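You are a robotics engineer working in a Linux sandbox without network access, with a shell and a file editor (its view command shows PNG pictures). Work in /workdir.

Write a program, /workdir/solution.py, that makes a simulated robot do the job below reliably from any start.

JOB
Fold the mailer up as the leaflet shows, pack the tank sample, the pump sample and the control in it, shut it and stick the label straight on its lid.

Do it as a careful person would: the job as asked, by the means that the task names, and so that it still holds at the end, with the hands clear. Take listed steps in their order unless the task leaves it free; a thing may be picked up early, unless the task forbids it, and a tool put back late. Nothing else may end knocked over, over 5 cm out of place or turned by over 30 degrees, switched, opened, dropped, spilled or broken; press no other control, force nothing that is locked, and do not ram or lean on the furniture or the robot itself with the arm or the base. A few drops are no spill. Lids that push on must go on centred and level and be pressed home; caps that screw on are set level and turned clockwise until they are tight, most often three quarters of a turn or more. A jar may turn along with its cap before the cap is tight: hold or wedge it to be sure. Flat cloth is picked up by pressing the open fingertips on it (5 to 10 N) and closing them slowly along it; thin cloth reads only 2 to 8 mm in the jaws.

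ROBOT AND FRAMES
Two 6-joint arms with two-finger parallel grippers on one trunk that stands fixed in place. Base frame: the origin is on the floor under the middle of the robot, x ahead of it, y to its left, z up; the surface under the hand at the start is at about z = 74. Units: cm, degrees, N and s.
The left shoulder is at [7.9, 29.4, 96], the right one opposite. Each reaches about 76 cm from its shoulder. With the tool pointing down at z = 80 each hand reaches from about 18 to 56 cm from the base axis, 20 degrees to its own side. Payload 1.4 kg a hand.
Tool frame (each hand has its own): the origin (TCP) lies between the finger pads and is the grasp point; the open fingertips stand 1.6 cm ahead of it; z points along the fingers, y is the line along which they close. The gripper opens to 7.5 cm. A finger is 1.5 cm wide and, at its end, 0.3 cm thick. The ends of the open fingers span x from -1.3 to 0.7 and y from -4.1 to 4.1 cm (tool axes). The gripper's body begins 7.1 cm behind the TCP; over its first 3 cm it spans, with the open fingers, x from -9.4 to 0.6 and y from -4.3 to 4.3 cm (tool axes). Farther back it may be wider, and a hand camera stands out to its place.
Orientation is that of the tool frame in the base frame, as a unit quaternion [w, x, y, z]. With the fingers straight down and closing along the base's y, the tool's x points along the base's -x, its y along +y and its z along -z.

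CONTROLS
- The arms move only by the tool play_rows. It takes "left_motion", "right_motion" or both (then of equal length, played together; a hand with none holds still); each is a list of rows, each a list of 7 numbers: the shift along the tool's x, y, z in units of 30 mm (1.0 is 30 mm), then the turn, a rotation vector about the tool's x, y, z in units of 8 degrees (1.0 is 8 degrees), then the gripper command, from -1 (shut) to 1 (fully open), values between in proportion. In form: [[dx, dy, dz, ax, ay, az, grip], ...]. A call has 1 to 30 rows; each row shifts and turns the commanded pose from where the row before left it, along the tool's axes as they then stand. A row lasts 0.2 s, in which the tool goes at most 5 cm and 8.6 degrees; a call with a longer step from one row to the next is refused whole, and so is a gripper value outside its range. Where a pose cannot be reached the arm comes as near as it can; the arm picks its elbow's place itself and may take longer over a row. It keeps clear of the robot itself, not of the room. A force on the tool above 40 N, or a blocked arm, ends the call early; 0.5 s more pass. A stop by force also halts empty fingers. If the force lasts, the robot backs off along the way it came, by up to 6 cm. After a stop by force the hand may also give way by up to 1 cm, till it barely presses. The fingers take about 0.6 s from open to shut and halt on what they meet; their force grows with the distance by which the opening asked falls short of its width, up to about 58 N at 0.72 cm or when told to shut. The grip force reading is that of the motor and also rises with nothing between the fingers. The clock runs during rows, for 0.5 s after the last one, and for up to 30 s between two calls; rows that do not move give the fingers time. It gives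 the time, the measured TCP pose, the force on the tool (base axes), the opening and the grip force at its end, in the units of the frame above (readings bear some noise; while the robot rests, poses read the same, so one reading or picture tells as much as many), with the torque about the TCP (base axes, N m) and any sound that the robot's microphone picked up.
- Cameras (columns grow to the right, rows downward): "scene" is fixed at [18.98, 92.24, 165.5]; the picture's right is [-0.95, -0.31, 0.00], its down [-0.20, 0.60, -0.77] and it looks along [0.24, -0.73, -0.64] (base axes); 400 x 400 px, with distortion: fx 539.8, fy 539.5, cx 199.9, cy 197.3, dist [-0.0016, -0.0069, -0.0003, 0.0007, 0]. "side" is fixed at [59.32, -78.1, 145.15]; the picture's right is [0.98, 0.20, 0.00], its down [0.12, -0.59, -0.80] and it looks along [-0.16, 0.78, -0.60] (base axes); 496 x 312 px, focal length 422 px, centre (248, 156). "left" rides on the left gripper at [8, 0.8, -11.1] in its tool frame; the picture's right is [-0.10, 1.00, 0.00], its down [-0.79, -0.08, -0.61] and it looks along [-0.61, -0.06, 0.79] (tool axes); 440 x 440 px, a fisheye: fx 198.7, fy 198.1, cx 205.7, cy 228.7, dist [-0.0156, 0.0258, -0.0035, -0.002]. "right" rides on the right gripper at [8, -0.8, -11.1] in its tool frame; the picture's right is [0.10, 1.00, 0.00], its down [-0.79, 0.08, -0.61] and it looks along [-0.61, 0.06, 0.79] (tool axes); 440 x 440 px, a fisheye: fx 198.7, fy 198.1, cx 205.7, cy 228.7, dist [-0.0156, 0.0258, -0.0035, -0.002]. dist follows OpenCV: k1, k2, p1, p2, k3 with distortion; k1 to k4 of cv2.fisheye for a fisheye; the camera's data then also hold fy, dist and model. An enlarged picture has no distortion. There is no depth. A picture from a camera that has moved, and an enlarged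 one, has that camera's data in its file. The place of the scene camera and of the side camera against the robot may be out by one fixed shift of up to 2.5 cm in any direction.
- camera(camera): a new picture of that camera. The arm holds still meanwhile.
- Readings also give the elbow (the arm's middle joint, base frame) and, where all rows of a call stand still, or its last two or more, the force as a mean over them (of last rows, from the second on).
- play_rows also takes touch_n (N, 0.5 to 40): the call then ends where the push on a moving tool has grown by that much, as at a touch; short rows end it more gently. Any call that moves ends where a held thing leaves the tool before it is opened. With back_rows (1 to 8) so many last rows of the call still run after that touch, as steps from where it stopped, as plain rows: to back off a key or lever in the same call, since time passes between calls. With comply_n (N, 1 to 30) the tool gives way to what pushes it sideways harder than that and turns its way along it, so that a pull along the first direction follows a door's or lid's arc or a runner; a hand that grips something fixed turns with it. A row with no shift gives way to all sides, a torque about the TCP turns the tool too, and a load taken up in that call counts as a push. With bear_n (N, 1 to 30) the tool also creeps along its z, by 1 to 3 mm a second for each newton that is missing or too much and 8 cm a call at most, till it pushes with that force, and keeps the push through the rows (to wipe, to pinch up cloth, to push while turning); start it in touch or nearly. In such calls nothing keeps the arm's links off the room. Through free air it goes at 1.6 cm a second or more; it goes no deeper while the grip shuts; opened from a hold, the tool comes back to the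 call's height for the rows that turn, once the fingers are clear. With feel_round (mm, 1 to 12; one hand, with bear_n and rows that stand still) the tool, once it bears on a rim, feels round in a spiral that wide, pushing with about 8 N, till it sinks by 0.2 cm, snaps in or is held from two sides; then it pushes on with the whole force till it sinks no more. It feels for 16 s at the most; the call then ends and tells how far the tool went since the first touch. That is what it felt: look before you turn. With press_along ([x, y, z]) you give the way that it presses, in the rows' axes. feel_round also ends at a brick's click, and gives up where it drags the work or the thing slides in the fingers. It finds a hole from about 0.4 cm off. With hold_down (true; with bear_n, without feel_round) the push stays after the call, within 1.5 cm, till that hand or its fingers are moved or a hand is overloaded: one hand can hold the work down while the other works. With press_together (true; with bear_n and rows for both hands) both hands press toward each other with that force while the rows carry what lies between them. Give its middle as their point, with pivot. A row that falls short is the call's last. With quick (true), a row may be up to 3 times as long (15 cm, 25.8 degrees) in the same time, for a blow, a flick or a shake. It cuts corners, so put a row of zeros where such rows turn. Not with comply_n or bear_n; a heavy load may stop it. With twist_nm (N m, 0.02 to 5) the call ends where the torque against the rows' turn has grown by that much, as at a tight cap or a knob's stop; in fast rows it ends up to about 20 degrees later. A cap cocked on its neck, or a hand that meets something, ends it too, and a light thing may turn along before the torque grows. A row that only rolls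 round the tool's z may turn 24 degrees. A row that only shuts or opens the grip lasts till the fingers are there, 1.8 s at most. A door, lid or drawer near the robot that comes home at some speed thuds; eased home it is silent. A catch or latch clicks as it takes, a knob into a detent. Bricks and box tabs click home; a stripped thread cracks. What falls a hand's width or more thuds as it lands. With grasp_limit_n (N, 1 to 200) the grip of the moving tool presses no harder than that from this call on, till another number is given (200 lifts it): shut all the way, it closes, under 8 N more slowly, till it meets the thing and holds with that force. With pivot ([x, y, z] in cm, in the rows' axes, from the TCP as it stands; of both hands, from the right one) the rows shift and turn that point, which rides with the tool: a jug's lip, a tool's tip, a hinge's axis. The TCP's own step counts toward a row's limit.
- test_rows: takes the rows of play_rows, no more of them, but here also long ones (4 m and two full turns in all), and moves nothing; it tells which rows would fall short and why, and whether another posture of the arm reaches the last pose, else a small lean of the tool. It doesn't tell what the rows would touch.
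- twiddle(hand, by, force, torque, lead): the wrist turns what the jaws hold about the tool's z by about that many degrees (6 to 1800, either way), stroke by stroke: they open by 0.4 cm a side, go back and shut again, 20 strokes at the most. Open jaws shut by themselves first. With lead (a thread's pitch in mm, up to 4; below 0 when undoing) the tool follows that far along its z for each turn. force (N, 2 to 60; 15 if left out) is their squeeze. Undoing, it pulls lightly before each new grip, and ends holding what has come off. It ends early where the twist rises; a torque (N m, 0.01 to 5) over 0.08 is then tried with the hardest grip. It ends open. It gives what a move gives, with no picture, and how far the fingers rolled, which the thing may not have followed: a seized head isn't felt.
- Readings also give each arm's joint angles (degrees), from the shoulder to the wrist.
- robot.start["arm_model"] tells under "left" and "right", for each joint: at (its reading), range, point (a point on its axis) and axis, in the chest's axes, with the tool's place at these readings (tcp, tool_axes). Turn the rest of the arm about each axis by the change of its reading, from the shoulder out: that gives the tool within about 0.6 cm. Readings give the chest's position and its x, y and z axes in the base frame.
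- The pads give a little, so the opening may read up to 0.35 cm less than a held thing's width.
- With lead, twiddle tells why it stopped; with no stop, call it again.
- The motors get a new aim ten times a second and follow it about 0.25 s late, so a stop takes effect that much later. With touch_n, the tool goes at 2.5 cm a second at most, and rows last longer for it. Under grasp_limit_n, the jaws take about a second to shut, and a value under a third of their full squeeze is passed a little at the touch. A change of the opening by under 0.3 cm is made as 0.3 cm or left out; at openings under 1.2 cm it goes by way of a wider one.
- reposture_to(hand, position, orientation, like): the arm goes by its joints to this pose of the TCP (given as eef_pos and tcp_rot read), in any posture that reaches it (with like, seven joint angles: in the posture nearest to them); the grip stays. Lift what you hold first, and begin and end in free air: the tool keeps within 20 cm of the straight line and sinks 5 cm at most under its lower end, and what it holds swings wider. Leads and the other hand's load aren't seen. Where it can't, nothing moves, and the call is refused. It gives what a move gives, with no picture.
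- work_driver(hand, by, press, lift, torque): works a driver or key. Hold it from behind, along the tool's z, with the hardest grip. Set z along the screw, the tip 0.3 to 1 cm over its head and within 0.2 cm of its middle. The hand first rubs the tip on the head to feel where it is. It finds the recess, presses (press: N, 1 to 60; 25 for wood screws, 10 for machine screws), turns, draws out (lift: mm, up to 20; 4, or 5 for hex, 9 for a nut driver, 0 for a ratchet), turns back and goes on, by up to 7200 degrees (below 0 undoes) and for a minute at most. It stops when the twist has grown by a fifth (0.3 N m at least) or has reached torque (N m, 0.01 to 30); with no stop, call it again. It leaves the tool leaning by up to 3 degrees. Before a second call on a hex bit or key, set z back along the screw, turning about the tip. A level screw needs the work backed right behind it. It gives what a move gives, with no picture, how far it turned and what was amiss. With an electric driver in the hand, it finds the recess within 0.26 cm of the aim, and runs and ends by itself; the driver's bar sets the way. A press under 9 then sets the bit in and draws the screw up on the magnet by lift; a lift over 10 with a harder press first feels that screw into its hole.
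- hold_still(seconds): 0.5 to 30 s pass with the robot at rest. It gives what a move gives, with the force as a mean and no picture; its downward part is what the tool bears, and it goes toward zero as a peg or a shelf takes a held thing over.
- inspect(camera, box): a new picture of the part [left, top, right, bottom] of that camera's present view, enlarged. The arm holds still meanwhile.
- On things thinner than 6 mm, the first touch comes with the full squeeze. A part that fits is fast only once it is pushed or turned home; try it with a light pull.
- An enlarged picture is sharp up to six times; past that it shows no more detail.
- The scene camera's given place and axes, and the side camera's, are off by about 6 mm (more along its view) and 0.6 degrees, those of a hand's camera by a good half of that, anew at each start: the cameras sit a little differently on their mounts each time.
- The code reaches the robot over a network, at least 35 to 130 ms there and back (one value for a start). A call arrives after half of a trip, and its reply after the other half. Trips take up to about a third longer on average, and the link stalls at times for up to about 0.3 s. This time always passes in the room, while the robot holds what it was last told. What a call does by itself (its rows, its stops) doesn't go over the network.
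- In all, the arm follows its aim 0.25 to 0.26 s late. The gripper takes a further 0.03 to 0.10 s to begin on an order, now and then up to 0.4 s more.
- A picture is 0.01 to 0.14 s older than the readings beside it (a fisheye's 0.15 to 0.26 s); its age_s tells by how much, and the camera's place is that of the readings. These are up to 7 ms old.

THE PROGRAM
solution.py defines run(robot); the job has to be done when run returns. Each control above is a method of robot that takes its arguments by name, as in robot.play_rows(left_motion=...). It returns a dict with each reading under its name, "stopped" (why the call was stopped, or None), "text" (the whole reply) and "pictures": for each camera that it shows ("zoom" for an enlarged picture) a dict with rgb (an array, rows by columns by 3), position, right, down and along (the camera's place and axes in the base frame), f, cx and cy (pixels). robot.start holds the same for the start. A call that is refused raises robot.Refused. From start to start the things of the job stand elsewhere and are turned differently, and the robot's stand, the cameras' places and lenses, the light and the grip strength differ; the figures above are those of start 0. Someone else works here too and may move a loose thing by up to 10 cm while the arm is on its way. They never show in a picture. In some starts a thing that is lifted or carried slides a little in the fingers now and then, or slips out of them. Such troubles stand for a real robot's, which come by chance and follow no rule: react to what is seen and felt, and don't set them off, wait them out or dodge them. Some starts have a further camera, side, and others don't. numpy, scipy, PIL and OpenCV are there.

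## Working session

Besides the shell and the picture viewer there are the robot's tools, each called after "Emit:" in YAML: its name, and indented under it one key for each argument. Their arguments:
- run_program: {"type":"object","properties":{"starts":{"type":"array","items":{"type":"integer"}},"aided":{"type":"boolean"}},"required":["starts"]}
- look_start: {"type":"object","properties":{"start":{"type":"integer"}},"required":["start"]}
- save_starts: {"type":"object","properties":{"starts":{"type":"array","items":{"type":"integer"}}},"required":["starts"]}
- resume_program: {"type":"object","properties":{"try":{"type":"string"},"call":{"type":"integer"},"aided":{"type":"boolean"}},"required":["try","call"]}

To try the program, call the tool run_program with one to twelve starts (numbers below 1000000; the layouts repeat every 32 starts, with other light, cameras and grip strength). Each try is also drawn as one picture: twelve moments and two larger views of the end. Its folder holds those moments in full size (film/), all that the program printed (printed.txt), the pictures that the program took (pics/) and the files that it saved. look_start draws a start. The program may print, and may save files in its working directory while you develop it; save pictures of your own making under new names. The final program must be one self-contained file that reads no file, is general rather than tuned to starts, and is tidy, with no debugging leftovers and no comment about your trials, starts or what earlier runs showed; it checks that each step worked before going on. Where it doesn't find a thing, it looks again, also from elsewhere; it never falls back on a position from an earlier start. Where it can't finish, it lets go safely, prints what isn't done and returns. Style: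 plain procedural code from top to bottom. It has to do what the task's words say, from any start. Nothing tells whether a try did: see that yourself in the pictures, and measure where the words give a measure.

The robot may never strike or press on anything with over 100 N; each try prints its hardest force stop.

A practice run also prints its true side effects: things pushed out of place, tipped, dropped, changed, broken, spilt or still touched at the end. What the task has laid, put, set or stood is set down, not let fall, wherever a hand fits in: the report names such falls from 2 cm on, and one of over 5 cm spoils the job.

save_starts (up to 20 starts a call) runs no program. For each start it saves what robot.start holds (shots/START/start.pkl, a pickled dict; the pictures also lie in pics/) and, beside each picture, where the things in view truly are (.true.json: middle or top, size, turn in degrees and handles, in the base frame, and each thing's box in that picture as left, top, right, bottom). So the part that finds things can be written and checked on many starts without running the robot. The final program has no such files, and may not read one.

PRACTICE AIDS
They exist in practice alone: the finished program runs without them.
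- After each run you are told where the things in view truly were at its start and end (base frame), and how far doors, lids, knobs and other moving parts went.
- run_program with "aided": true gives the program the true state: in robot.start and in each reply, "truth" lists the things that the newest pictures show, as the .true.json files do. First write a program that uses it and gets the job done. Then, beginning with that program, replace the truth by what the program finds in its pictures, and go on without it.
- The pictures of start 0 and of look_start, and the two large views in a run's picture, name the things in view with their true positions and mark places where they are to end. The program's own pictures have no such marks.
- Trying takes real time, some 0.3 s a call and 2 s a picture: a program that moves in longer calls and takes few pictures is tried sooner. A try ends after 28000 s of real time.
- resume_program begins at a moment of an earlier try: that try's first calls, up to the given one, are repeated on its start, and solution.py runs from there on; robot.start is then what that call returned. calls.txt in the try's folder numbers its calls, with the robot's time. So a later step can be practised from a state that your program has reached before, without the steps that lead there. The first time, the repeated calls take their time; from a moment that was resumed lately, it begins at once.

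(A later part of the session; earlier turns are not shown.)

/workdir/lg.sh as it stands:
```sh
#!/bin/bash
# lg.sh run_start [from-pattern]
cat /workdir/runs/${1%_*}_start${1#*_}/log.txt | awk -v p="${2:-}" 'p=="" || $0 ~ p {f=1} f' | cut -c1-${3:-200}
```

Emit:
run_program:
  starts: [65,67,68,69,70,72,73,81,83,85,87,89]
  aided: true

```text
start 65: the program ran to its end; ended at 1125 s after 737 calls; force stops 0; side effects: none; picture: runs/117_start65/film.png
truly, at the start (base frame, cm): mailer middle [50.8, -9.8, 74.1], turned 74.0 degrees; tank sample middle [50.9, 18.1, 75.7], turned 72.0 degrees; mailer inside top [50.4, -9.7, 74.3], turned 74.0 degrees; pump sample middle [48.7, 26.4, 75.7], turned -85.0 degrees; control middle [58.1, 19.2, 75.7], turned -99.0 degrees; label middle [55.6, -37.4, 81.5], turned -83.0 degrees; mailer left lid wing middle [32.8, -14.8, 74.1], turned to 0.0 degrees (shut 90.0, open 0.0); mailer lid middle [35.5, -5.4, 74.1], turned to -0.0 degrees (shut 90.0, open 0.0); mailer tuck flap middle [28.3, -3.4, 74.1], turned to -0.0 degrees (shut 90.0, open 0.0); mailer left back ear middle [40.3, -18.0, 74.1], turned to 0.0 degrees (shut 90.0, open 0.0); mailer back wall middle [43.1, -7.6, 74.1], turned to -0.0 degrees (shut 90.0, open 0.0); white lead middle [43.4, 44.0, 74.2]; red lead middle [43.4, 56.0, 74.2]; mailer left outer wall middle [47.6, -21.1, 74.1], turned to -0.0 degrees (shut 90.0, open 0.0); mailer left wall top middle [46.7, -24.2, 74.1], turned to -0.0 degrees (shut 90.0, open 0.0); mailer right lid wing middle [38.2, 4.0, 74.1], turned to 0.0 degrees (shut 90.0, open 0.0)
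truly, at the end (base frame, cm): mailer middle [47.6, -1.7, 74.1], turned -111.0 degrees; tank sample middle [45.2, -5.1, 76.0], turned -31.0 degrees; mailer inside top [48.0, -1.8, 74.3], turned -111.0 degrees; pump sample middle [46.7, -0.8, 76.0], turned 171.0 degrees; control middle [48.4, 3.2, 76.0], turned 155.0 degrees; label middle [55.6, -37.4, 81.5], turned -83.0 degrees; white lead middle [43.4, 44.0, 74.2]; red lead middle [43.4, 56.0, 74.2]; white plug middle [55.4, 46.2, 74.6], turned -90.0 degrees; white plug middle [55.4, 41.8, 74.6], turned -90.0 degrees; red plug middle [55.4, 58.2, 74.6], turned -90.0 degrees
truly, parts that move: mailer left lid wing turns from 90 (shut) to 0 (open) degrees: 0 at the start, -2.5 to 172 on the way, 100.3 at the end; mailer lid turns from 90 (shut) to 0 (open) degrees: -0 at the start, -2.9 to 86.2 on the way, 52.6 at the end; mailer tuck flap turns from 90 (shut) to 0 (open) degrees: -0 at the start, -2.1 to 117.1 on the way, 69.3 at the end; mailer left back ear turns from 90 (shut) to 0 (open) degrees: 0 at the start, -5.1 to 147.6 on the way, 89.4 at the end; mailer back wall turns from 90 (shut) to 0 (open) degrees: -0 at the start, -0.1 to 129.1 on the way, 91.2 at the end; mailer left outer wall turns from 90 (shut) to 0 (open) degrees: -0 at the start, -0.1 to 90.4 on the way, 89.5 at the end; mailer left wall top turns from 90 (shut) to 0 (open) degrees: -0 at the start, -0 to 89.2 on the way, 87.1 at the end; mailer right lid wing turns from 90 (shut) to 0 (open) degrees: 0 at the start, -0.1 to 150.1 on the way, 88 at the end
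lift_front_wall TROUBLE 197 drag_blank the left and the right hand was stopped (stopped in row 9 (right hand): the arm was blocked (hand on something
shut_lid TROUBLE 657 shut_lid the lid does not stay shut
shut_lid TROUBLE 712 shut_lid the left hand was stopped (stopped in row 14 (left hand): the arm was blocked; the commanded pose is now the m
shut_lid TROUBLE 732 shut_lid the left hand did not shut on card

start 67: the program ran to its end; ended at 998 s after 659 calls; force stops 1, the hardest at 40 N; side effects: none; picture: runs/117_start67/film.png
truly, at the start (base frame, cm): mailer middle [51.6, 11.6, 74.1], turned 130.0 degrees; tank sample middle [64.9, 35.5, 75.7], turned -137.0 degrees; mailer inside top [51.3, 11.3, 74.3], turned 130.0 degrees; pump sample middle [66.1, 22.7, 75.7], turned 79.0 degrees; control middle [60.0, 28.9, 75.7], turned 107.0 degrees; label middle [56.7, -26.3, 81.5], turned -109.0 degrees; mailer tuck flap middle [33.7, -3.6, 74.1], turned to -0.0 degrees (shut 90.0, open 0.0); mailer right inner wall middle [39.9, 25.4, 74.1], turned to 0.0 degrees (shut 90.0, open 0.0); mailer right wall top middle [41.9, 23.0, 74.1], turned to 0.0 degrees (shut 90.0, open 0.0); mailer right outer wall middle [44.0, 20.6, 74.1], turned to -0.0 degrees (shut 90.0, open 0.0); mailer lid middle [39.4, 1.3, 74.1], turned to -0.0 degrees (shut 90.0, open 0.0); mailer left lid wing middle [45.8, -6.2, 74.1], turned to 0.0 degrees (shut 90.0, open 0.0); mailer right front ear middle [50.7, 24.9, 74.1], turned to -0.0 degrees (shut 90.0, open 0.0); mailer right back ear middle [38.6, 14.7, 74.1], turned to 0.0 degrees (shut 90.0, open 0.0); mailer right lid wing middle [33.1, 8.7, 74.1], turned to 0.0 degrees (shut 90.0, open 0.0);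 mailer back wall middle [45.4, 6.4, 74.1], turned to -0.0 degrees (shut 90.0, open 0.0)
truly, at the end (base frame, cm): mailer middle [42.0, -1.4, 74.1], turned -94.0 degrees; tank sample middle [41.0, -5.3, 76.0], turned 143.0 degrees; mailer inside top [42.4, -1.4, 74.3], turned -94.0 degrees; pump sample middle [41.3, -1.2, 76.0], turned -6.0 degrees; control middle [41.8, 3.0, 76.0], turned 32.0 degrees; label middle [42.0, -3.2, 79.9], turned -94.0 degrees; white lead middle [48.4, 49.0, 74.2]; mailer right wall top middle [41.4, -9.9, 80.0], turned to 86.8 degrees (shut 90.0, open 0.0); red lead middle [48.4, 61.0, 74.2]; mailer right front ear middle [38.4, -9.6, 76.9], turned to 89.4 degrees (shut 90.0, open 0.0); mailer right outer wall middle [41.3, -10.2, 77.1], turned to 89.5 degrees (shut 90.0, open 0.0); mailer right inner wall middle [41.4, -9.5, 77.2], turned to 92.5 degrees (shut 90.0, open 0.0); mailer right lid wing middle [41.5, -9.1, 77.6], turned to 89.0 degrees (shut 90.0, open 0.0); mailer left wall top middle [42.7, 7.1, 80.0], turned to 86.5 degrees (shut 90.0, open 0.0); mailer left front ear middle [39.8, 7.3, 76.9], turned to 89.4 degrees (shut 90.0, open 0.0); mailer right back ear middle [44.2, -10.1, 76.9], turned to 89.4 degrees (shut 90.0, open 0.0)
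truly, parts that move: mailer tuck flap turns from 90 (shut) to 0 (open) degrees: -0 at the start, -3 to 117.2 on the way, 88 at the end; mailer right inner wall turns from 90 (shut) to 0 (open) degrees: 0 at the start, -0.2 to 108.7 on the way, 92.5 at the end; mailer right wall top turns from 90 (shut) to 0 (open) degrees: 0 at the start, 0 to 94.3 on the way, 86.8 at the end; mailer right outer wall turns from 90 (shut) to 0 (open) degrees: -0 at the start, -0.3 to 90.5 on the way, 89.5 at the end; mailer lid turns from 90 (shut) to 0 (open) degrees: -0 at the start, -2.5 to 91.5 on the way, 91.5 at the end; mailer left lid wing turns from 90 (shut) to 0 (open) degrees: 0 at the start, -2.4 to 172 on the way, 103.2 at the end; mailer right front ear turns from 90 (shut) to 0 (open) degrees: -0 at the start, -10.3 to 143.7 on the way, 89.4 at the end; mailer right back ear turns from 90 (shut) to 0 (open) degrees: 0 at the start, 0 to 138.9 on the way, 89.4 at the end
lift_front_wall TROUBLE 185 pry_front_wall the left hand was stopped (stopped in row 10 (left hand): the force on the tool passed its limit at 40 N (the 
stick_label == end call 659 t=998 wall=2431

start 68: the program ran to its end; ended at 916 s after 605 calls; force stops 1, the hardest at 40 N; side effects: none; picture: runs/117_start68/film.png
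truly, at the start (base frame, cm): mailer middle [48.0, -4.9, 74.1], turned -124.0 degrees; tank sample middle [43.8, 19.0, 75.7], turned 101.0 degrees; mailer inside top [48.4, -5.1, 74.3], turned -124.0 degrees; pump sample middle [65.1, 29.9, 75.7], turned 41.0 degrees; control middle [54.7, 17.8, 75.7], turned -39.0 degrees; label middle [61.9, -31.1, 81.5], turned -90.0 degrees; white lead middle [48.4, 49.0, 74.2]; red lead middle [48.4, 61.0, 74.2]; mailer right inner wall middle [38.0, -20.0, 74.1], turned to -0.0 degrees (shut 90.0, open 0.0); mailer right wall top middle [39.8, -17.4, 74.1], turned to -0.0 degrees (shut 90.0, open 0.0); mailer right back ear middle [48.7, -18.2, 74.1], turned to 0.0 degrees (shut 90.0, open 0.0); label feeder middle [66.2, -31.0, 77.7], turned -90.0 degrees; mailer right lid wing middle [55.9, -21.9, 74.1], turned to 0.0 degrees (shut 90.0, open 0.0); mailer right outer wall middle [41.5, -14.7, 74.1], turned to -0.0 degrees (shut 90.0, open 0.0); white plug middle [60.4, 46.8, 74.6], turned -90.0 degrees; white plug middle [60.4, 51.2, 74.6], turned -90.0 degrees
truly, at the end (base frame, cm): mailer middle [41.8, -0.9, 74.1], turned -90.0 degrees; tank sample middle [41.1, -5.1, 76.0], turned 21.0 degrees; mailer inside top [42.2, -0.9, 74.3], turned -90.0 degrees; pump sample middle [41.0, -0.9, 76.0], turned -40.0 degrees; control middle [41.3, 3.6, 76.0], turned -100.0 degrees; label middle [42.2, -2.4, 79.9], turned -90.0 degrees; white lead middle [48.4, 49.0, 74.2]; red lead middle [48.4, 61.0, 74.2]; mailer left wall top middle [41.8, 7.7, 80.0], turned to 86.4 degrees (shut 90.0, open 0.0); mailer left front ear middle [38.8, 7.6, 76.9], turned to 89.4 degrees (shut 90.0, open 0.0); mailer left outer wall middle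 [41.8, 8.0, 77.1], turned to 89.5 degrees (shut 90.0, open 0.0); mailer left inner wall middle [41.8, 7.3, 77.2], turned to 92.9 degrees (shut 90.0, open 0.0); mailer left lid wing middle [41.9, 6.4, 77.7], turned to 103.0 degrees (shut 90.0, open 0.0); white plug middle [60.4, 46.8, 74.6], turned -90.0 degrees; mailer left back ear middle [44.6, 7.7, 76.9], turned to 89.4 degrees (shut 90.0, open 0.0); white plug middle [60.4, 51.2, 74.6], turned -90.0 degrees
truly, parts that move: mailer right inner wall turns from 90 (shut) to 0 (open) degrees: -0 at the start, -0 to 116.2 on the way, 97.6 at the end; mailer right wall top turns from 90 (shut) to 0 (open) degrees: -0 at the start, -0 to 93.2 on the way, 81.7 at the end; mailer right back ear turns from 90 (shut) to 0 (open) degrees: 0 at the start, 0 to 137.7 on the way, 89.5 at the end; mailer right lid wing turns from 90 (shut) to 0 (open) degrees: 0 at the start, -0.8 to 154.9 on the way, 90.8 at the end; mailer right outer wall turns from 90 (shut) to 0 (open) degrees: -0 at the start, -0 to 90.5 on the way, 89.6 at the end; mailer left front ear turns from 90 (shut) to 0 (open) degrees: -0 at the start, -24.5 to 148.3 on the way, 89.4 at the end; mailer front wall turns from 90 (shut) to 0 (open) degrees: 0 at the start, 0 to 147.3 on the way, 89.3 at the end; mailer left outer wall turns from 90 (shut) to 0 (open) degrees: -0 at the start, -0 to 90.4 on the way, 89.5 at the end
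lift_front_wall TROUBLE 163 pry_front_wall the left hand was stopped (stopped in row 12 (left hand): the force on the tool passed its limit at 40 N (the 
stick_label == end call 605 t=916 wall=2373

start 69: the program ran to its end; ended at 798 s after 520 calls; force stops 0; side effects: none; picture: runs/117_start69/film.png
truly, at the start (base frame, cm): mailer middle [35.8, 17.1, 74.1], turned -102.0 degrees; tank sample middle [57.0, 31.7, 75.7], turned -164.0 degrees; mailer inside top [36.2, 17.1, 74.3], turned -102.0 degrees; pump sample middle [53.2, 43.6, 75.7], turned 166.0 degrees; control middle [50.4, 32.3, 75.7], turned -49.0 degrees; label middle [56.4, -17.3, 81.5], turned -91.0 degrees; mailer right front ear middle [25.7, 8.4, 74.1], turned to -0.0 degrees (shut 90.0, open 0.0); mailer right wall top middle [32.5, 2.5, 74.1], turned to -0.0 degrees (shut 90.0, open 0.0); mailer right inner wall middle [31.9, -0.6, 74.1], turned to -0.0 degrees (shut 90.0, open 0.0); mailer left front ear middle [30.4, 29.3, 74.1], turned to -0.0 degrees (shut 90.0, open 0.0); mailer right outer wall middle [33.2, 5.7, 74.1], turned to -0.0 degrees (shut 90.0, open 0.0); mailer left inner wall middle [39.7, 34.9, 74.1], turned to -0.0 degrees (shut 90.0, open 0.0); mailer left wall top middle [39.0, 31.8, 74.1], turned to -0.0 degrees (shut 90.0, open 0.0); mailer left outer wall middle [38.3, 28.6, 74.1], turned to -0.0 degrees (shut 90.0, open 0.0); mailer right back ear middle [41.2, 5.0, 74.1], turned to 0.0 degrees (shut 90.0, open 0.0); mailer front wall middle [27.9, 18.9, 74.1], turned to 0.0 degrees (shut 90.0, open 0.0)
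truly, at the end (base frame, cm): mailer middle [40.2, -2.1, 74.1], turned -97.0 degrees; tank sample middle [38.8, -6.0, 76.0], turned 110.0 degrees; mailer inside top [40.6, -2.1, 74.3], turned -97.0 degrees; pump sample middle [39.6, -1.7, 76.0], turned 85.0 degrees; control middle [40.5, 2.4, 76.0], turned -127.0 degrees; label middle [40.4, -3.9, 79.9], turned -96.0 degrees; white lead middle [38.4, 59.0, 74.2]; mailer right wall top middle [39.2, -10.6, 80.0], turned to 88.5 degrees (shut 90.0, open 0.0); mailer right front ear middle [36.3, -10.2, 76.9], turned to 89.4 degrees (shut 90.0, open 0.0); mailer right outer wall middle [39.2, -10.9, 77.1], turned to 89.5 degrees (shut 90.0, open 0.0); mailer right inner wall middle [39.2, -10.2, 77.2], turned to 90.8 degrees (shut 90.0, open 0.0); mailer right lid wing middle [39.4, -9.8, 77.6], turned to 88.9 degrees (shut 90.0, open 0.0); mailer right back ear middle [42.0, -10.9, 76.9], turned to 89.4 degrees (shut 90.0, open 0.0); red lead middle [38.4, 71.0, 74.2]
truly, parts that move: mailer right front ear turns from 90 (shut) to 0 (open) degrees: -0 at the start, -25.2 to 143.5 on the way, 89.4 at the end; mailer right wall top turns from 90 (shut) to 0 (open) degrees: -0 at the start, -0.2 to 90.4 on the way, 88.5 at the end; mailer right inner wall turns from 90 (shut) to 0 (open) degrees: -0 at the start, -0 to 99.8 on the way, 90.8 at the end; mailer left front ear turns from 90 (shut) to 0 (open) degrees: -0 at the start, -25.2 to 147 on the way, 89.4 at the end; mailer right outer wall turns from 90 (shut) to 0 (open) degrees: -0 at the start, -0 to 90.5 on the way, 89.5 at the end; mailer left inner wall turns from 90 (shut) to 0 (open) degrees: -0 at the start, -0.1 to 98.9 on the way, 93.8 at the end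; mailer left wall top turns from 90 (shut) to 0 (open) degrees: -0 at the start, -0.1 to 94.8 on the way, 85.5 at the end; mailer left outer wall turns from 90 (shut) to 0 (open) degrees: -0 at the start, -0 to 90.4 on the way, 89.5 at the end
stick_label == end call 520 t=798 wall=2135

start 70: the program ran to its end; ended at 851 s after 536 calls; force stops 0; side effects: none; picture: runs/117_start70/film.png
truly, at the start (base frame, cm): mailer middle [40.6, 0.6, 74.1], turned -109.0 degrees; tank sample middle [51.2, 33.7, 75.7], turned 10.0 degrees; mailer inside top [41.0, 0.5, 74.3], turned -109.0 degrees; pump sample middle [72.1, 21.6, 75.7], turned -64.0 degrees; control middle [38.3, 25.2, 75.7], turned -142.0 degrees; label middle [53.0, -24.7, 81.5], turned -93.0 degrees; mailer right front ear middle [29.6, -6.9, 74.1], turned to -0.0 degrees (shut 90.0, open 0.0); mailer right outer wall middle [36.8, -10.5, 74.1], turned to -0.0 degrees (shut 90.0, open 0.0); mailer right wall top middle [35.7, -13.5, 74.1], turned to -0.0 degrees (shut 90.0, open 0.0); mailer right inner wall middle [34.7, -16.5, 74.1], turned to -0.0 degrees (shut 90.0, open 0.0); mailer left front ear middle [36.6, 13.4, 74.1], turned to -0.0 degrees (shut 90.0, open 0.0); mailer front wall middle [33.0, 3.3, 74.1], turned to 0.0 degrees (shut 90.0, open 0.0); mailer left outer wall middle [44.4, 11.8, 74.1], turned to -0.0 degrees (shut 90.0, open 0.0); mailer right back ear middle [44.6, -12.1, 74.1], turned to 0.0 degrees (shut 90.0, open 0.0); mailer left wall top middle [45.5, 14.8, 74.1], turned to -0.0 degrees (shut 90.0, open 0.0); mailer left inner wall middle [46.5, 17.8, 74.1], turned to -0.0 degrees (shut 90.0, open 0.0)
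truly, at the end (base frame, cm): mailer middle [41.2, -0.5, 74.1], turned -89.0 degrees; tank sample middle [40.5, -4.7, 76.0], turned -71.0 degrees; mailer inside top [41.6, -0.5, 74.3], turned -89.0 degrees; pump sample middle [40.5, -0.4, 76.0], turned -145.0 degrees; control middle [40.5, 3.8, 76.0], turned 142.0 degrees; label middle [41.7, -2.1, 80.1], turned -89.0 degrees; white lead middle [38.4, 54.0, 74.2]
truly, parts that move: mailer right front ear turns from 90 (shut) to 0 (open) degrees: -0 at the start, -31.3 to 144.1 on the way, 89.4 at the end; mailer right outer wall turns from 90 (shut) to 0 (open) degrees: -0 at the start, -0 to 90.4 on the way, 89.5 at the end; mailer right wall top turns from 90 (shut) to 0 (open) degrees: -0 at the start, -0 to 97 on the way, 90.8 at the end; mailer right inner wall turns from 90 (shut) to 0 (open) degrees: -0 at the start, -0 to 98 on the way, 88.5 at the end; mailer left front ear turns from 90 (shut) to 0 (open) degrees: -0 at the start, -31.3 to 147.5 on the way, 89.4 at the end; mailer front wall turns from 90 (shut) to 0 (open) degrees: 0 at the start, 0 to 149.5 on the way, 89.3 at the end; mailer left outer wall turns from 90 (shut) to 0 (open) degrees: -0 at the start, -0 to 90.4 on the way, 89.5 at the end; mailer right back ear turns from 90 (shut) to 0 (open) degrees: 0 at the start, -0.4 to 134.5 on the way, 89.4 at the end
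stick_label == end call 536 t=850 wall=2243

start 72: the program ran to its end; ended at 1110 s after 687 calls; force stops 1, the hardest at 40 N; side effects: none; picture: runs/117_start72/film.png
truly, at the start (base frame, cm): mailer middle [48.1, -8.4, 74.1], turned 123.0 degrees; tank sample middle [59.7, 16.2, 75.7], turned 165.0 degrees; mailer inside top [47.8, -8.6, 74.3], turned 123.0 degrees; pump sample middle [60.9, 5.4, 75.7], turned -95.0 degrees; control middle [39.8, 19.8, 75.7], turned 122.0 degrees; label middle [58.6, -42.9, 81.5], turned -63.0 degrees; mailer tuck flap middle [28.5, -21.3, 74.1], turned to -0.0 degrees (shut 90.0, open 0.0); mailer lid middle [34.8, -17.1, 74.1], turned to -0.0 degrees (shut 90.0, open 0.0); mailer right lid wing middle [29.4, -8.9, 74.1], turned to 0.0 degrees (shut 90.0, open 0.0); mailer back wall middle [41.4, -12.8, 74.1], turned to -0.0 degrees (shut 90.0, open 0.0); mailer left lid wing middle [40.2, -25.3, 74.1], turned to 0.0 degrees (shut 90.0, open 0.0); mailer right back ear middle [35.6, -3.7, 74.1], turned to 0.0 degrees (shut 90.0, open 0.0); mailer left back ear middle [47.4, -21.7, 74.1], turned to 0.0 degrees (shut 90.0, open 0.0); white lead middle [43.4, 39.0, 74.2]; red lead middle [43.4, 51.0, 74.2]; mailer right outer wall middle [41.7, 1.4, 74.1], turned to -0.0 degrees (shut 90.0, open 0.0)
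truly, at the end (base frame, cm): mailer middle [40.3, -1.0, 74.1], turned -93.0 degrees; mailer inside top [40.7, -1.1, 74.3], turned -93.0 degrees; control middle [39.8, 3.4, 76.0], turned 6.0 degrees; label middle [40.7, -2.3, 79.9], turned -92.0 degrees; red lead middle [43.4, 51.0, 74.2]; white lead middle [43.4, 39.0, 74.2]
truly, parts that move: mailer tuck flap turns from 90 (shut) to 0 (open) degrees: -0 at the start, -2.5 to 123.1 on the way, 88 at the end; mailer lid turns from 90 (shut) to 0 (open) degrees: -0 at the start, -1.7 to 91.5 on the way, 91.5 at the end; mailer right lid wing turns from 90 (shut) to 0 (open) degrees: 0 at the start, -0.1 to 151.7 on the way, 89 at the end; mailer back wall turns from 90 (shut) to 0 (open) degrees: -0 at the start, -0.6 to 129.1 on the way, 91.1 at the end; mailer left lid wing turns from 90 (shut) to 0 (open) degrees: 0 at the start, -1.9 to 172 on the way, 103.2 at the end; mailer right back ear turns from 90 (shut) to 0 (open) degrees: 0 at the start, -0.2 to 140.9 on the way, 89.4 at the end; mailer left back ear turns from 90 (shut) to 0 (open) degrees: 0 at the start, -5.1 to 143.4 on the way, 89.5 at the end; mailer right outer wall turns from 90 (shut) to 0 (open) degrees: -0 at the start, -0.5 to 90.5 on the way, 89.5 at the end
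stick_label TROUBLE 642 stick_label the left hand was stopped (stopped in row 2 (left hand): the force on the tool passed its limit at 40 N (the r
stick_label == end call 687 t=1110 wall=2598

start 73: the program ran to its end; ended at 877 s after 551 calls; force stops 0; side effects: none; picture: runs/117_start73/film.png
truly, at the start (base frame, cm): mailer middle [44.3, 2.7, 74.1], turned -104.0 degrees; tank sample middle [34.1, 21.5, 75.7], turned 125.0 degrees; mailer inside top [44.7, 2.6, 74.3], turned -104.0 degrees; pump sample middle [33.8, 37.8, 75.7], turned 143.0 degrees; control middle [44.3, 29.1, 75.7], turned 30.0 degrees; label middle [43.0, -27.8, 81.5], turned -58.0 degrees; mailer right front ear middle [34.0, -5.9, 74.1], turned to -0.0 degrees (shut 90.0, open 0.0); mailer front wall middle [36.5, 4.6, 74.1], turned to 0.0 degrees (shut 90.0, open 0.0); mailer right outer wall middle [41.5, -8.8, 74.1], turned to -0.0 degrees (shut 90.0, open 0.0); mailer right wall top middle [40.7, -11.9, 74.1], turned to -0.0 degrees (shut 90.0, open 0.0); mailer right inner wall middle [39.9, -14.9, 74.1], turned to -0.0 degrees (shut 90.0, open 0.0); mailer left front ear middle [39.2, 15.0, 74.1], turned to -0.0 degrees (shut 90.0, open 0.0); mailer right back ear middle [49.4, -9.7, 74.1], turned to 0.0 degrees (shut 90.0, open 0.0); mailer left outer wall middle [47.1, 14.1, 74.1], turned to -0.0 degrees (shut 90.0, open 0.0); mailer left wall top middle [47.9, 17.2, 74.1], turned to -0.0 degrees (shut 90.0, open 0.0); mailer left inner wall middle [48.7, 20.3, 74.1], turned to -0.0 degrees (shut 90.0, open 0.0)
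truly, at the end (base frame, cm): mailer middle [40.0, -2.1, 74.1], turned -92.0 degrees; tank sample middle [38.8, -6.2, 76.0], turned 23.0 degrees; mailer inside top [40.4, -2.1, 74.3], turned -92.0 degrees; pump sample middle [39.0, -1.9, 76.0], turned 24.0 degrees; control middle [39.2, 2.5, 76.0], turned -52.0 degrees; label middle [40.2, -3.9, 79.9], turned -92.0 degrees; label feeder middle [46.6, -25.6, 77.7], turned -58.0 degrees; white lead middle [38.4, 54.0, 74.2]; mailer right wall top middle [39.8, -10.6, 80.0], turned to 90.2 degrees (shut 90.0, open 0.0); mailer right front ear middle [36.8, -10.5, 76.9], turned to 89.4 degrees (shut 90.0, open 0.0); mailer right outer wall middle [39.8, -10.9, 77.1], turned to 89.5 degrees (shut 90.0, open 0.0); mailer right inner wall middle [39.8, -10.2, 77.1], turned to 89.1 degrees (shut 90.0, open 0.0); mailer right lid wing middle [39.9, -9.7, 77.6], turned to 91.7 degrees (shut 90.0, open 0.0); red lead middle [38.4, 66.0, 74.2]; mailer right back ear middle [42.6, -10.7, 76.9], turned to 89.4 degrees (shut 90.0, open 0.0); mailer lid middle [40.1, -2.1, 79.7], turned to 91.5 degrees (shut 90.0, open 0.0)
truly, parts that move: mailer right front ear turns from 90 (shut) to 0 (open) degrees: -0 at the start, -26.1 to 145.3 on the way, 89.4 at the end; mailer front wall turns from 90 (shut) to 0 (open) degrees: 0 at the start, 0 to 147.6 on the way, 89.3 at the end; mailer right outer wall turns from 90 (shut) to 0 (open) degrees: -0 at the start, -0 to 90.4 on the way, 89.5 at the end; mailer right wall top turns from 90 (shut) to 0 (open) degrees: -0 at the start, -0 to 97.8 on the way, 90.2 at the end; mailer right inner wall turns from 90 (shut) to 0 (open) degrees: -0 at the start, -0.1 to 98.2 on the way,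 89.1 at the end; mailer left front ear turns from 90 (shut) to 0 (open) degrees: -0 at the start, -26.1 to 149.3 on the way, 89.4 at the end; mailer right back ear turns from 90 (shut) to 0 (open) degrees: 0 at the start, -0.4 to 139.5 on the way, 89.4 at the end; mailer left outer wall turns from 90 (shut) to 0 (open) degrees: -0 at the start, -0 to 90.4 on the way, 89.5 at the end
stick_label == end call 549 t=877 wall=2208

start 81: the program ran to its end; ended at 962 s after 611 calls; force stops 1, the hardest at 40 N; side effects: none; picture: runs/117_start81/film.png
truly, at the start (base frame, cm): mailer middle [33.0, -4.3, 74.1], turned -74.0 degrees; tank sample middle [55.6, 18.6, 75.7], turned 133.0 degrees; mailer inside top [33.4, -4.2, 74.3], turned -74.0 degrees; pump sample middle [44.8, 33.8, 75.7], turned 144.0 degrees; control middle [59.1, 12.4, 75.7], turned -5.0 degrees; label middle [32.8, -33.6, 81.5], turned -91.0 degrees; mailer left inner wall middle [27.9, 13.1, 74.1], turned to -0.0 degrees (shut 90.0, open 0.0); mailer left back ear middle [37.6, 8.3, 74.1], turned to 0.0 degrees (shut 90.0, open 0.0); mailer left wall top middle [28.8, 10.1, 74.1], turned to -0.0 degrees (shut 90.0, open 0.0); mailer right front ear middle [28.4, -16.8, 74.1], turned to -0.0 degrees (shut 90.0, open 0.0); mailer left lid wing middle [45.6, 9.6, 74.1], turned to 0.0 degrees (shut 90.0, open 0.0); mailer right outer wall middle [36.3, -15.5, 74.1], turned to -0.0 degrees (shut 90.0, open 0.0); mailer front wall middle [25.3, -6.5, 74.1], turned to 0.0 degrees (shut 90.0, open 0.0); mailer left outer wall middle [29.7, 7.0, 74.1], turned to -0.0 degrees (shut 90.0, open 0.0); mailer right wall top middle [37.2, -18.7, 74.1], turned to -0.0 degrees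 (shut 90.0, open 0.0); mailer right inner wall middle [38.1, -21.7, 74.1], turned to -0.0 degrees (shut 90.0, open 0.0)
truly, at the end (base frame, cm): mailer middle [41.5, -1.3, 74.1], turned -91.0 degrees; tank sample middle [40.8, -5.5, 76.0], turned 73.0 degrees; mailer inside top [41.9, -1.3, 74.3], turned -91.0 degrees; pump sample middle [40.9, -1.0, 76.0], turned 63.0 degrees; control middle [41.1, 3.3, 76.0], turned -78.0 degrees; label middle [41.8, -2.8, 79.9], turned -92.0 degrees; white lead middle [33.4, 49.0, 74.2]; white plug middle [45.4, 46.8, 74.6], turned -90.0 degrees; white plug middle [45.4, 51.2, 74.6], turned -90.0 degrees; red lead middle [33.4, 61.0, 74.2]; red plug middle [45.4, 58.8, 74.6], turned -90.0 degrees; red plug middle [45.4, 63.2, 74.6], turned -90.0 degrees; mailer left wall top middle [41.7, 7.2, 80.0], turned to 82.7 degrees (shut 90.0, open 0.0); mailer left outer wall middle [41.7, 7.6, 77.1], turned to 89.6 degrees (shut 90.0, open 0.0); mailer left inner wall middle [41.7, 6.8, 77.2], turned to 96.5 degrees (shut 90.0, open 0.0); mailer left lid wing middle [41.8, 5.9, 77.7], turned to 103.1 degrees (shut 90.0, open 0.0)
truly, parts that move: mailer left inner wall turns from 90 (shut) to 0 (open) degrees: -0 at the start, -0.1 to 110.9 on the way, 96.5 at the end; mailer left back ear turns from 90 (shut) to 0 (open) degrees: 0 at the start, -3.1 to 141.5 on the way, 89.5 at the end; mailer left wall top turns from 90 (shut) to 0 (open) degrees: -0 at the start, -0 to 98.4 on the way, 82.7 at the end; mailer right front ear turns from 90 (shut) to 0 (open) degrees: -0 at the start, -47.4 to 147.7 on the way, 89.4 at the end; mailer left lid wing turns from 90 (shut) to 0 (open) degrees: 0 at the start, -1.6 to 172 on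 the way, 103.1 at the end; mailer right outer wall turns from 90 (shut) to 0 (open) degrees: -0 at the start, -0 to 90.5 on the way, 89.5 at the end; mailer front wall turns from 90 (shut) to 0 (open) degrees: 0 at the start, 0 to 153.7 on the way, 89.3 at the end; mailer left outer wall turns from 90 (shut) to 0 (open) degrees: -0 at the start, -0 to 90.4 on the way, 89.6 at the end
lift_front_wall TROUBLE 124 pry_front_wall the left hand was stopped (stopped in row 2 (left hand): the force on the tool passed its limit at 40 N (the r
stand_front_wall TROUBLE 213 stand_front_wall the front wall does not stay up
stick_label == end call 611 t=962 wall=2486

start 83: the program ran to its end; ended at 330 s after 209 calls; force stops 1, the hardest at 40 N; side effects: none; picture: runs/117_start83/film.png
truly, at the start (base frame, cm): mailer middle [41.7, 11.8, 74.1], turned -86.0 degrees; tank sample middle [40.5, 40.3, 75.7], turned 20.0 degrees; mailer inside top [42.1, 11.8, 74.3], turned -86.0 degrees; pump sample middle [62.9, 40.2, 75.7], turned 179.0 degrees; control middle [68.8, 27.4, 75.7], turned 73.0 degrees; label middle [43.5, -22.2, 81.5], turned -102.0 degrees; mailer right front ear middle [34.6, 0.5, 74.1], turned to -0.0 degrees (shut 90.0, open 0.0); mailer front wall middle [33.7, 11.2, 74.1], turned to 0.0 degrees (shut 90.0, open 0.0); mailer right outer wall middle [42.6, 0.1, 74.1], turned to -0.0 degrees (shut 90.0, open 0.0); mailer right wall top middle [42.8, -3.1, 74.1], turned to -0.0 degrees (shut 90.0, open 0.0); mailer right inner wall middle [43.1, -6.3, 74.1], turned to -0.0 degrees (shut 90.0, open 0.0); mailer left front ear middle [33.0, 21.9, 74.1], turned to -0.0 degrees (shut 90.0, open 0.0); mailer left wall top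 middle [40.5, 26.8, 74.1], turned to -0.0 degrees (shut 90.0, open 0.0); mailer left inner wall middle [40.3, 29.9, 74.1], turned to -0.0 degrees (shut 90.0, open 0.0); mailer left outer wall middle [40.8, 23.5, 74.1], turned to -0.0 degrees (shut 90.0, open 0.0); mailer right back ear middle [50.4, 1.7, 74.1], turned to 0.0 degrees (shut 90.0, open 0.0)
truly, at the end (base frame, cm): mailer middle [40.4, 7.6, 74.2], turned -43.0 degrees; tank sample middle [40.5, 40.3, 75.7], turned 20.0 degrees; mailer inside top [40.7, 7.9, 74.3], turned -43.0 degrees; pump sample middle [62.9, 40.2, 75.7], turned 179.0 degrees; control middle [68.8, 27.4, 75.7], turned 73.0 degrees; label middle [43.5, -22.2, 81.5], turned -102.0 degrees; label feeder middle [47.7, -23.1, 77.7], turned -102.0 degrees; white lead middle [43.4, 59.0, 74.2]; mailer left inner wall middle [27.1, 20.0, 74.3], turned to 1.0 degrees (shut 90.0, open 0.0); mailer left wall top middle [29.4, 17.9, 74.2], turned to 0.8 degrees (shut 90.0, open 0.0); mailer right front ear middle [43.5, -4.7, 76.3], turned to 0.0 degrees (shut 90.0, open 0.0); red lead middle [43.4, 71.0, 74.2]
truly, parts that move: mailer right front ear turns from 90 (shut) to 0 (open) degrees: -0 at the start, -0.1 to 0.3 on the way, 0 at the end; mailer front wall turns from 90 (shut) to 0 (open) degrees: 0 at the start, 0 to 103.6 on the way, 50.1 at the end; mailer right outer wall turns from 90 (shut) to 0 (open) degrees: -0 at the start, -0 to 2.7 on the way, 0.5 at the end; mailer right wall top turns from 90 (shut) to 0 (open) degrees: -0 at the start, -0 to 11.1 on the way, 1.2 at the end; mailer right inner wall turns from 90 (shut) to 0 (open) degrees: -0 at the start, -0.1 to 9.7 on the way, 1.3 at the end; mailer left front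 ear turns from 90 (shut) to 0 (open) degrees: -0 at the start, -0 to 0.1 on the way, 0.1 at the end; mailer left wall top turns from 90 (shut) to 0 (open) degrees: -0 at the start, -0 to 3.4 on the way, 0.8 at the end; mailer left inner wall turns from 90 (shut) to 0 (open) degrees: -0 at the start, -0 to 1.1 on the way, 1 at the end
lift_front_wall TROUBLE 66 pry_front_wall the left hand was stopped (stopped in row 3 (left hand): the force on the tool passed its limit at 40 N (the r
raise_back_wall TROUBLE 157 raise_back_wall the left hand missed the back wall
raise_back_wall TROUBLE 178 raise_back_wall the left hand missed the back wall
raise_back_wall TROUBLE 199 raise_back_wall the left hand missed the back wall

start 85: the program ran to its end; ended at 870 s after 486 calls; force stops 0; side effects: none; picture: runs/117_start85/film.png
truly, at the start (base frame, cm): mailer middle [48.2, 7.9, 74.1], turned 140.0 degrees; tank sample middle [47.3, 39.2, 75.7], turned 32.0 degrees; mailer inside top [47.9, 7.6, 74.3], turned 140.0 degrees; pump sample middle [63.9, 26.1, 75.7], turned 95.0 degrees; control middle [37.2, 34.9, 75.7], turned 149.0 degrees; label middle [40.7, -23.8, 81.5], turned -76.0 degrees; mailer right inner wall middle [34.2, 19.4, 74.1], turned to -0.0 degrees (shut 90.0, open 0.0); mailer right wall top middle [36.6, 17.4, 74.1], turned to -0.0 degrees (shut 90.0, open 0.0); mailer right front ear middle [44.9, 20.8, 74.1], turned to -0.0 degrees (shut 90.0, open 0.0); mailer tuck flap middle [33.2, -10.2, 74.1], turned to -0.0 degrees (shut 90.0, open 0.0); mailer right lid wing middle [30.4, 1.8, 74.1], turned to 0.0 degrees (shut 90.0, open 0.0); mailer right outer wall middle [39.1, 15.3, 74.1], turned to -0.0 degrees (shut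 90.0, open 0.0); mailer lid middle [38.0, -4.4, 74.1], turned to -0.0 degrees (shut 90.0, open 0.0); mailer right back ear middle [34.9, 8.6, 74.1], turned to 0.0 degrees (shut 90.0, open 0.0); white lead middle [38.4, 54.0, 74.2]; mailer back wall middle [43.0, 1.6, 74.1], turned to -0.0 degrees (shut 90.0, open 0.0)
truly, at the end (base frame, cm): mailer middle [37.2, 9.3, 74.2], turned -89.0 degrees; tank sample middle [65.5, 38.1, 75.7], turned -27.0 degrees; mailer inside top [37.6, 9.3, 74.3], turned -89.0 degrees; pump sample middle [59.1, 35.9, 75.7], turned 96.0 degrees; control middle [55.5, 39.8, 75.7], turned 149.0 degrees; label middle [40.7, -23.8, 81.5], turned -76.0 degrees; mailer left inner wall middle [36.7, 27.4, 74.2], turned to 0.6 degrees (shut 90.0, open 0.0); mailer left front ear middle [31.0, 19.8, 76.8], turned to -8.8 degrees (shut 90.0, open 0.0); white lead middle [38.4, 54.0, 74.2]; mailer left wall top middle [36.8, 24.2, 74.2], turned to 0.4 degrees (shut 90.0, open 0.0); mailer left lid wing middle [46.0, 19.3, 84.2], turned to 0.9 degrees (shut 90.0, open 0.0); mailer left outer wall middle [36.9, 21.0, 74.2], turned to -0.0 degrees (shut 90.0, open 0.0); mailer left back ear middle [43.1, 20.2, 76.7], turned to -1.0 degrees (shut 90.0, open 0.0); white plug middle [50.4, 51.8, 74.6], turned -90.0 degrees; white plug middle [50.4, 56.2, 74.6], turned -90.0 degrees; red lead middle [38.4, 66.0, 74.2]
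truly, parts that move: mailer right inner wall turns from 90 (shut) to 0 (open) degrees: -0 at the start, -0 to 8.5 on the way, 0.8 at the end; mailer right wall top turns from 90 (shut) to 0 (open) degrees: -0 at the start, -0 to 9.8 on the way, 1.1 at the end; mailer right front ear turns from 90 (shut) to 0 (open) degrees: -0 at the start, -22.8 to 143.6 on the way, 82.9 at the end; mailer tuck flap turns from 90 (shut) to 0 (open) degrees: -0 at the start, -0 to 0.3 on the way, 0.2 at the end; mailer right lid wing turns from 90 (shut) to 0 (open) degrees: 0 at the start, -8 to 2.1 on the way, -1.3 at the end; mailer right outer wall turns from 90 (shut) to 0 (open) degrees: -0 at the start, -0.2 to 3.7 on the way, 1.4 at the end; mailer lid turns from 90 (shut) to 0 (open) degrees: -0 at the start, -1.6 to 0.5 on the way, 0.3 at the end; mailer right back ear turns from 90 (shut) to 0 (open) degrees: 0 at the start, 0 to 140.8 on the way, 82 at the end
raise_back_wall TROUBLE 285 raise_back_wall the left hand missed the back wall
fold_right_side TROUBLE 390 fold_right_side the right side wall did not click home
fold_right_side TROUBLE 433 fold_right_side the right side wall did not click home
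fold_right_side TROUBLE 476 fold_right_side the right side wall did not click home

start 87: the program ran to its end; ended at 531 s after 324 calls; force stops 3, the hardest at 44 N; side effects: none; picture: runs/117_start87/film.png
truly, at the start (base frame, cm): mailer middle [38.3, 15.9, 74.1], turned -87.0 degrees; tank sample middle [40.0, 43.7, 75.7], turned 158.0 degrees; mailer inside top [38.7, 16.0, 74.3], turned -87.0 degrees; pump sample middle [51.2, 35.6, 75.7], turned -152.0 degrees; control middle [62.3, 35.5, 75.7], turned 77.0 degrees; label middle [44.0, -20.7, 81.5], turned -87.0 degrees; mailer right front ear middle [31.0, 4.7, 74.1], turned to -0.0 degrees (shut 90.0, open 0.0); mailer front wall middle [30.3, 15.5, 74.1], turned to 0.0 degrees (shut 90.0, open 0.0); mailer right outer wall middle [39.0, 4.2, 74.1], turned to -0.0 degrees (shut 90.0, open 0.0); mailer right wall top middle [39.2, 1.0, 74.1], turned to -0.0 degrees (shut 90.0, open 0.0); mailer right inner wall middle [39.4, -2.2, 74.1], turned to -0.0 degrees (shut 90.0, open 0.0); mailer left front ear middle [29.7, 26.2, 74.1], turned to -0.0 degrees (shut 90.0, open 0.0); mailer left outer wall middle [37.6, 27.7, 74.1], turned to -0.0 degrees (shut 90.0, open 0.0); mailer left wall top middle [37.4, 30.9, 74.1], turned to -0.0 degrees (shut 90.0, open 0.0); mailer left inner wall middle [37.2, 34.0, 74.1], turned to -0.0 degrees (shut 90.0, open 0.0); mailer right back ear middle [46.8, 5.7, 74.1], turned to 0.0 degrees (shut 90.0, open 0.0)
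truly, at the end (base frame, cm): mailer middle [33.5, 9.3, 74.1], turned -84.0 degrees; tank sample middle [40.0, 43.7, 75.7], turned 158.0 degrees; mailer inside top [33.9, 9.3, 74.3], turned -84.0 degrees; pump sample middle [47.3, 45.4, 75.7], turned -152.0 degrees; control middle [62.3, 35.5, 75.7], turned 77.0 degrees; label middle [44.0, -20.7, 81.5], turned -87.0 degrees; label feeder middle [48.2, -20.4, 77.7], turned -87.0 degrees; white lead middle [38.4, 59.0, 74.2]; mailer left inner wall middle [31.7, 27.3, 74.2], turned to -0.0 degrees (shut 90.0, open 0.0); mailer right inner wall middle [35.2, -7.4, 77.0], turned to 13.8 degrees (shut 90.0, open 0.0); mailer left front ear middle [26.8, 19.4, 76.9], turned to -10.5 degrees (shut 90.0, open 0.0); mailer left wall top middle [32.0, 24.2, 74.2], turned to 0.2 degrees (shut 90.0, open 0.0); red lead middle [38.4, 71.0, 74.2]; mailer right wall top middle [35.0, -5.5, 74.4], turned to 40.2 degrees (shut 90.0, open 0.0); mailer left outer wall middle [32.3, 21.0, 74.2], turned to 0.4 degrees (shut 90.0, open 0.0); mailer left lid wing middle [41.0, 19.9, 84.4], turned to 0.8 degrees (shut 90.0, open 0.0)
truly, parts that move: mailer right front ear turns from 90 (shut) to 0 (open) degrees: -0 at the start, -26.2 to 151.6 on the way, 87.9 at the end; mailer front wall turns from 90 (shut) to 0 (open) degrees: 0 at the start, 0 to 147.7 on the way, 87.1 at the end; mailer right outer wall turns from 90 (shut) to 0 (open) degrees: -0 at the start, -0.1 to 7.6 on the way, 0.7 at the end; mailer right wall top turns from 90 (shut) to 0 (open) degrees: -0 at the start, -0 to 103.4 on the way, 40.2 at the end; mailer right inner wall turns from 90 (shut) to 0 (open) degrees: -0 at the start, -0.1 to 37.9 on the way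, 13.8 at the end; mailer left front ear turns from 90 (shut) to 0 (open) degrees: -0 at the start, -26.2 to 0.1 on the way, -10.5 at the end; mailer left outer wall turns from 90 (shut) to 0 (open) degrees: -0 at the start, -0 to 1.1 on the way, 0.4 at the end; mailer left wall top turns from 90 (shut) to 0 (open) degrees: -0 at the start, -0 to 0.3 on the way, 0.2 at the end
lift_front_wall TROUBLE 128 pry_front_wall the left hand was stopped (stopped in row 2 (left hand): the force on the tool passed its limit at 40 N (the r
fold_right_side TROUBLE 242 fold_right_side the right hand was stopped (stopped in row 10 (right hand): the force on the tool passed its limit at 41 N (th
fold_right_side TROUBLE 273 fold_right_side the right hand was stopped (stopped in row 12 (right hand): the force on the tool passed its limit at 44 N (th
fold_right_side TROUBLE 315 fold_right_side the right side wall did not click home

start 89: the program ran to its end; ended at 734 s after 417 calls; force stops 0; side effects: none; picture: runs/117_start89/film.png
truly, at the start (base frame, cm): mailer middle [37.0, -4.3, 74.1], turned -31.0 degrees; tank sample middle [48.6, 33.8, 75.7], turned -163.0 degrees; mailer inside top [37.2, -4.0, 74.3], turned -31.0 degrees; pump sample middle [41.5, 27.1, 75.7], turned -75.0 degrees; control middle [29.0, 16.2, 75.7], turned -64.0 degrees; label middle [44.5, -27.5, 81.5], turned -123.0 degrees; mailer left front ear middle [23.7, -5.6, 74.1], turned to -0.0 degrees (shut 90.0, open 0.0); mailer left lid wing middle [36.8, 14.4, 74.1], turned to 0.0 degrees (shut 90.0, open 0.0); mailer front wall middle [32.9, -11.2, 74.1], turned to 0.0 degrees (shut 90.0, open 0.0); mailer left outer wall middle [26.9, 1.7, 74.1], turned to -0.0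 degrees (shut 90.0, open 0.0); mailer left wall top middle [24.1, 3.4, 74.1], turned to -0.0 degrees (shut 90.0, open 0.0); mailer left back ear middle [31.8, 8.0, 74.1], turned to 0.0 degrees (shut 90.0, open 0.0); mailer left inner wall middle [21.4, 5.0, 74.1], turned to -0.0 degrees (shut 90.0, open 0.0); mailer lid middle [45.2, 9.4, 74.1], turned to -0.0 degrees (shut 90.0, open 0.0); mailer tuck flap middle [49.0, 15.8, 74.1], turned to -0.0 degrees (shut 90.0, open 0.0); mailer back wall middle [41.2, 2.6, 74.1], turned to -0.0 degrees (shut 90.0, open 0.0)
truly, at the end (base frame, cm): mailer middle [43.2, 4.0, 74.1], turned -89.0 degrees; tank sample middle [45.7, -2.0, 76.0], turned -2.0 degrees; pump sample middle [42.2, -0.2, 76.0], turned -156.0 degrees; control middle [54.6, 27.7, 75.7], turned -124.0 degrees; label middle [44.5, -27.5, 81.5], turned -123.0 degrees; white lead middle [33.4, 49.0, 74.2]; white plug middle [45.4, 46.8, 74.6], turned -90.0 degrees; white plug middle [45.4, 51.2, 74.6], turned -90.0 degrees; red lead middle [33.4, 61.0, 74.2]; red plug middle [45.4, 58.8, 74.6], turned -90.0 degrees; mailer left lid wing middle [48.4, 13.9, 85.0], turned to -0.1 degrees (shut 90.0, open 0.0); mailer left wall top middle [43.0, 12.5, 80.0], turned to 85.4 degrees (shut 90.0, open 0.0); mailer left front ear middle [40.1, 12.4, 76.9], turned to 89.4 degrees (shut 90.0, open 0.0); mailer left outer wall middle [43.0, 12.8, 77.1], turned to 89.5 degrees (shut 90.0, open 0.0); red plug middle [45.4, 63.2, 74.6], turned -90.0 degrees; mailer left inner wall middle [43.0, 12.1, 77.2], turned to 93.9 degrees (shut 90.0, open 0.0)
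truly, parts that move: mailer left front ear turns from 90 (shut) to 0 (open) degrees: -0 at the start, -43.7 to 147.6 on the way, 89.4 at the end; mailer left lid wing turns from 90 (shut) to 0 (open) degrees: 0 at the start, -2.6 to 2.2 on the way, -0.1 at the end; mailer front wall turns from 90 (shut) to 0 (open) degrees: 0 at the start, 0 to 153 on the way, 89.4 at the end; mailer left outer wall turns from 90 (shut) to 0 (open) degrees: -0 at the start, -0 to 90.4 on the way, 89.5 at the end; mailer left wall top turns from 90 (shut) to 0 (open) degrees: -0 at the start, -0.1 to 98.5 on the way, 85.4 at the end; mailer left back ear turns from 90 (shut) to 0 (open) degrees: 0 at the start, -6.1 to 142.8 on the way, 89.4 at the end; mailer left inner wall turns from 90 (shut) to 0 (open) degrees: -0 at the start, -0.1 to 99.9 on the way, 93.9 at the end; mailer lid turns from 90 (shut) to 0 (open) degrees: -0 at the start, -2.2 to 0.5 on the way, -1.4 at the end
pack_jars TROUBLE 381 pack_jars the mailer has been moved
pack_jars TROUBLE 398 pack_jars the mailer has been moved
pack_jars TROUBLE 411 pack_jars the pump sample stands where the left hand cannot take it
```

```bash
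cd /workdir; ./lg.sh 117_83 '== 3' 150 | head -14; echo; ./lg.sh 117_85 '== 3' 150 | head -24; echo;  ./lg.sh 117_87 '== 5' 150 | head -14
```

```text
== 3 raise_back_wall call 144 t=205 wall=562
   #149 [40.8 9.7 -76] err [0 0.1 -0.8]   ~fr=50(51) ~bk=-0(-1)
TROUBLE 157 raise_back_wall the left hand missed the back wall
   #170 [42.5 8.7 -48] err [0 0 0]   ~fr=50(51) ~bk=0(-0)
TROUBLE 178 raise_back_wall the left hand missed the back wall
   #191 [40.7 7.9 -44] err [0 0.1 0]   ~fr=50(50) ~bk=0(-0)
TROUBLE 199 raise_back_wall the left hand missed the back wall
   #209 [40.4 7.6 -43] err [-0.1 -0.1 -1.2]  
    fail

== 3 raise_back_wall call 271 t=465 wall=955
   #276 [37.5 8.5 -69] err [0.1 0.1 -0.1]   ~fr=59(60) ~bk=-0(0)
TROUBLE 285 raise_back_wall the left hand missed the back wall
   #299 [39.7 8.9 -58] err [0 0 -0.8]   ~fr=59(60) ~bk=-0(0)
   #316 [41.3 7.3 -86] err [0 0.1 0.2]   fr=58(59) bk=89 lid=0(1) ~Rtop=10
== 4 stand_front_wall call 316 t=560 wall=1169
   #322 [39.5 10.2 -100] err [0.1 0.2 -0.1]  
   #340 [39.8 10 -98] err [0.1 0.2 -0.7]   fr=86(87) LfrE=-9(-9) RfrE=-9(-8)
== 5 fold_right_ears call 340 t=591 wall=1263
   #358 [39.7 10.1 -98] err [0.2 0.1 -0.7]   RbkE=82(87) Rtop=1
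   #372 [39.7 10.2 -99] err [0.1 0.4 0.2]   ~RfrE=98(85)
== 6 fold_right_side call 372 t=657 wall=1479
   ! 374 left hand out of reach, approached as far as the arm can: row 4 (row 4: joint 6 at its end (1 is at the shoulder); short by 0.7 cm and 1.0 de
   ! 377 left hand out of reach, approached as far as the arm can: row 2 (row 2: joint 6 at its end (1 is at the shoulder); short by 1.0 cm and 2.0 de
TROUBLE 390 fold_right_side the right side wall did not click home
   ! 397 left hand out of reach, approached as far as the arm can: row 1 (row 1: joint 6 at its end (1 is at the shoulder); short by 3.2 cm and 1.0 de
   #402 [37.6 10.6 -89] err [0 0 0.3]   fr=85(85) ~bk=71(70) ~RfrE=83 ~Router=1(-1) ~Rtop=1(2) ~Rinner=1(3)
   #405 [37.6 10.6 -89] err [0 0.1 0.2]   ~bk=71(70)
   #415 [39.2 9.8 -100] err [0.1 0.2 -0.5]   bk=86
   ! 417 left hand out of reach, approached as far as the arm can: row 5 (row 5: joint 6 at its end (1 is at the shoulder); short by 1.5 cm and 2.0 de
   ! 420 left hand out of reach, approached as far as the arm can: row 1 (row 1: joint 6 at its end (1 is at the shoulder); short by 0.5 cm and 1.0 de
TROUBLE 433 fold_right_side the right side wall did not click home
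   ! 440 left hand out of reach, approached as far as the arm can: row 1 (row 1: joint 6 at its end (1 is at the shoulder); short by 3.2 cm and 1.0 de
   #445 [36.8 10.1 -88] err [0.1 0.1 -0.5]   fr=84(84) ~bk=68(68) ~Router=1(-0) ~Rtop=1(1) ~Rinner=1(1)

== 5 fold_right_ears call 201 t=310 wall=783
   #219 [34.1 10.8 -89] err [0.2 0 -0.8] q93/70  LbkE=7 Lwing=3 RbkE=36(87) Rtop=1 Rwing=9
   #233 [34.4 10.4 -87] err [0.1 0.2 -0.5]   LbkE=4 ~RfrE=113(85)
== 6 fold_right_side call 233 t=372 wall=979
   ! 240 stopped in row 10 (right hand): the force on the tool passed its limit at 41 N (the readings are from after the stop); the commanded pose is 
TROUBLE 242 fold_right_side the right hand was stopped (stopped in row 10 (right hand): the force on the tool passed its limit at 41 N (th
   #254 [34.3 10.2 -83] err [0.2 0 -0.4]   ~fr=85(84) ~bk=71(73) ~LbkE=1 Lwing=1 ~RfrE=88 ~Router=6(6) Rtop=52(16) Rinner=12(22)
   #258 [34.3 10.2 -83] err [0.2 -0.1 -0.4] q93/74  ~bk=71(73)
   ! 270 F [17 36]
   ! 271 stopped in row 12 (right hand): the force on the tool passed its limit at 44 N (the readings are from after the stop); the commanded pose is 
TROUBLE 273 fold_right_side the right hand was stopped (stopped in row 12 (right hand): the force on the tool passed its limit at 44 N (th
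   #285 [34.3 9.8 -78] err [0.2 0.2 -0.9] q93/74  ~fr=84(84) ~bk=71(73) ~Router=0(5) Rtop=52(17) Rinner=19(22)
   #289 [34.3 9.8 -78] err [0.2 0.1 -0.9] q93/73  ~bk=71(73)
   #300 [34.4 9.3 -85] err [0.2 0.2 -0.4] q91/73  bk=85
```

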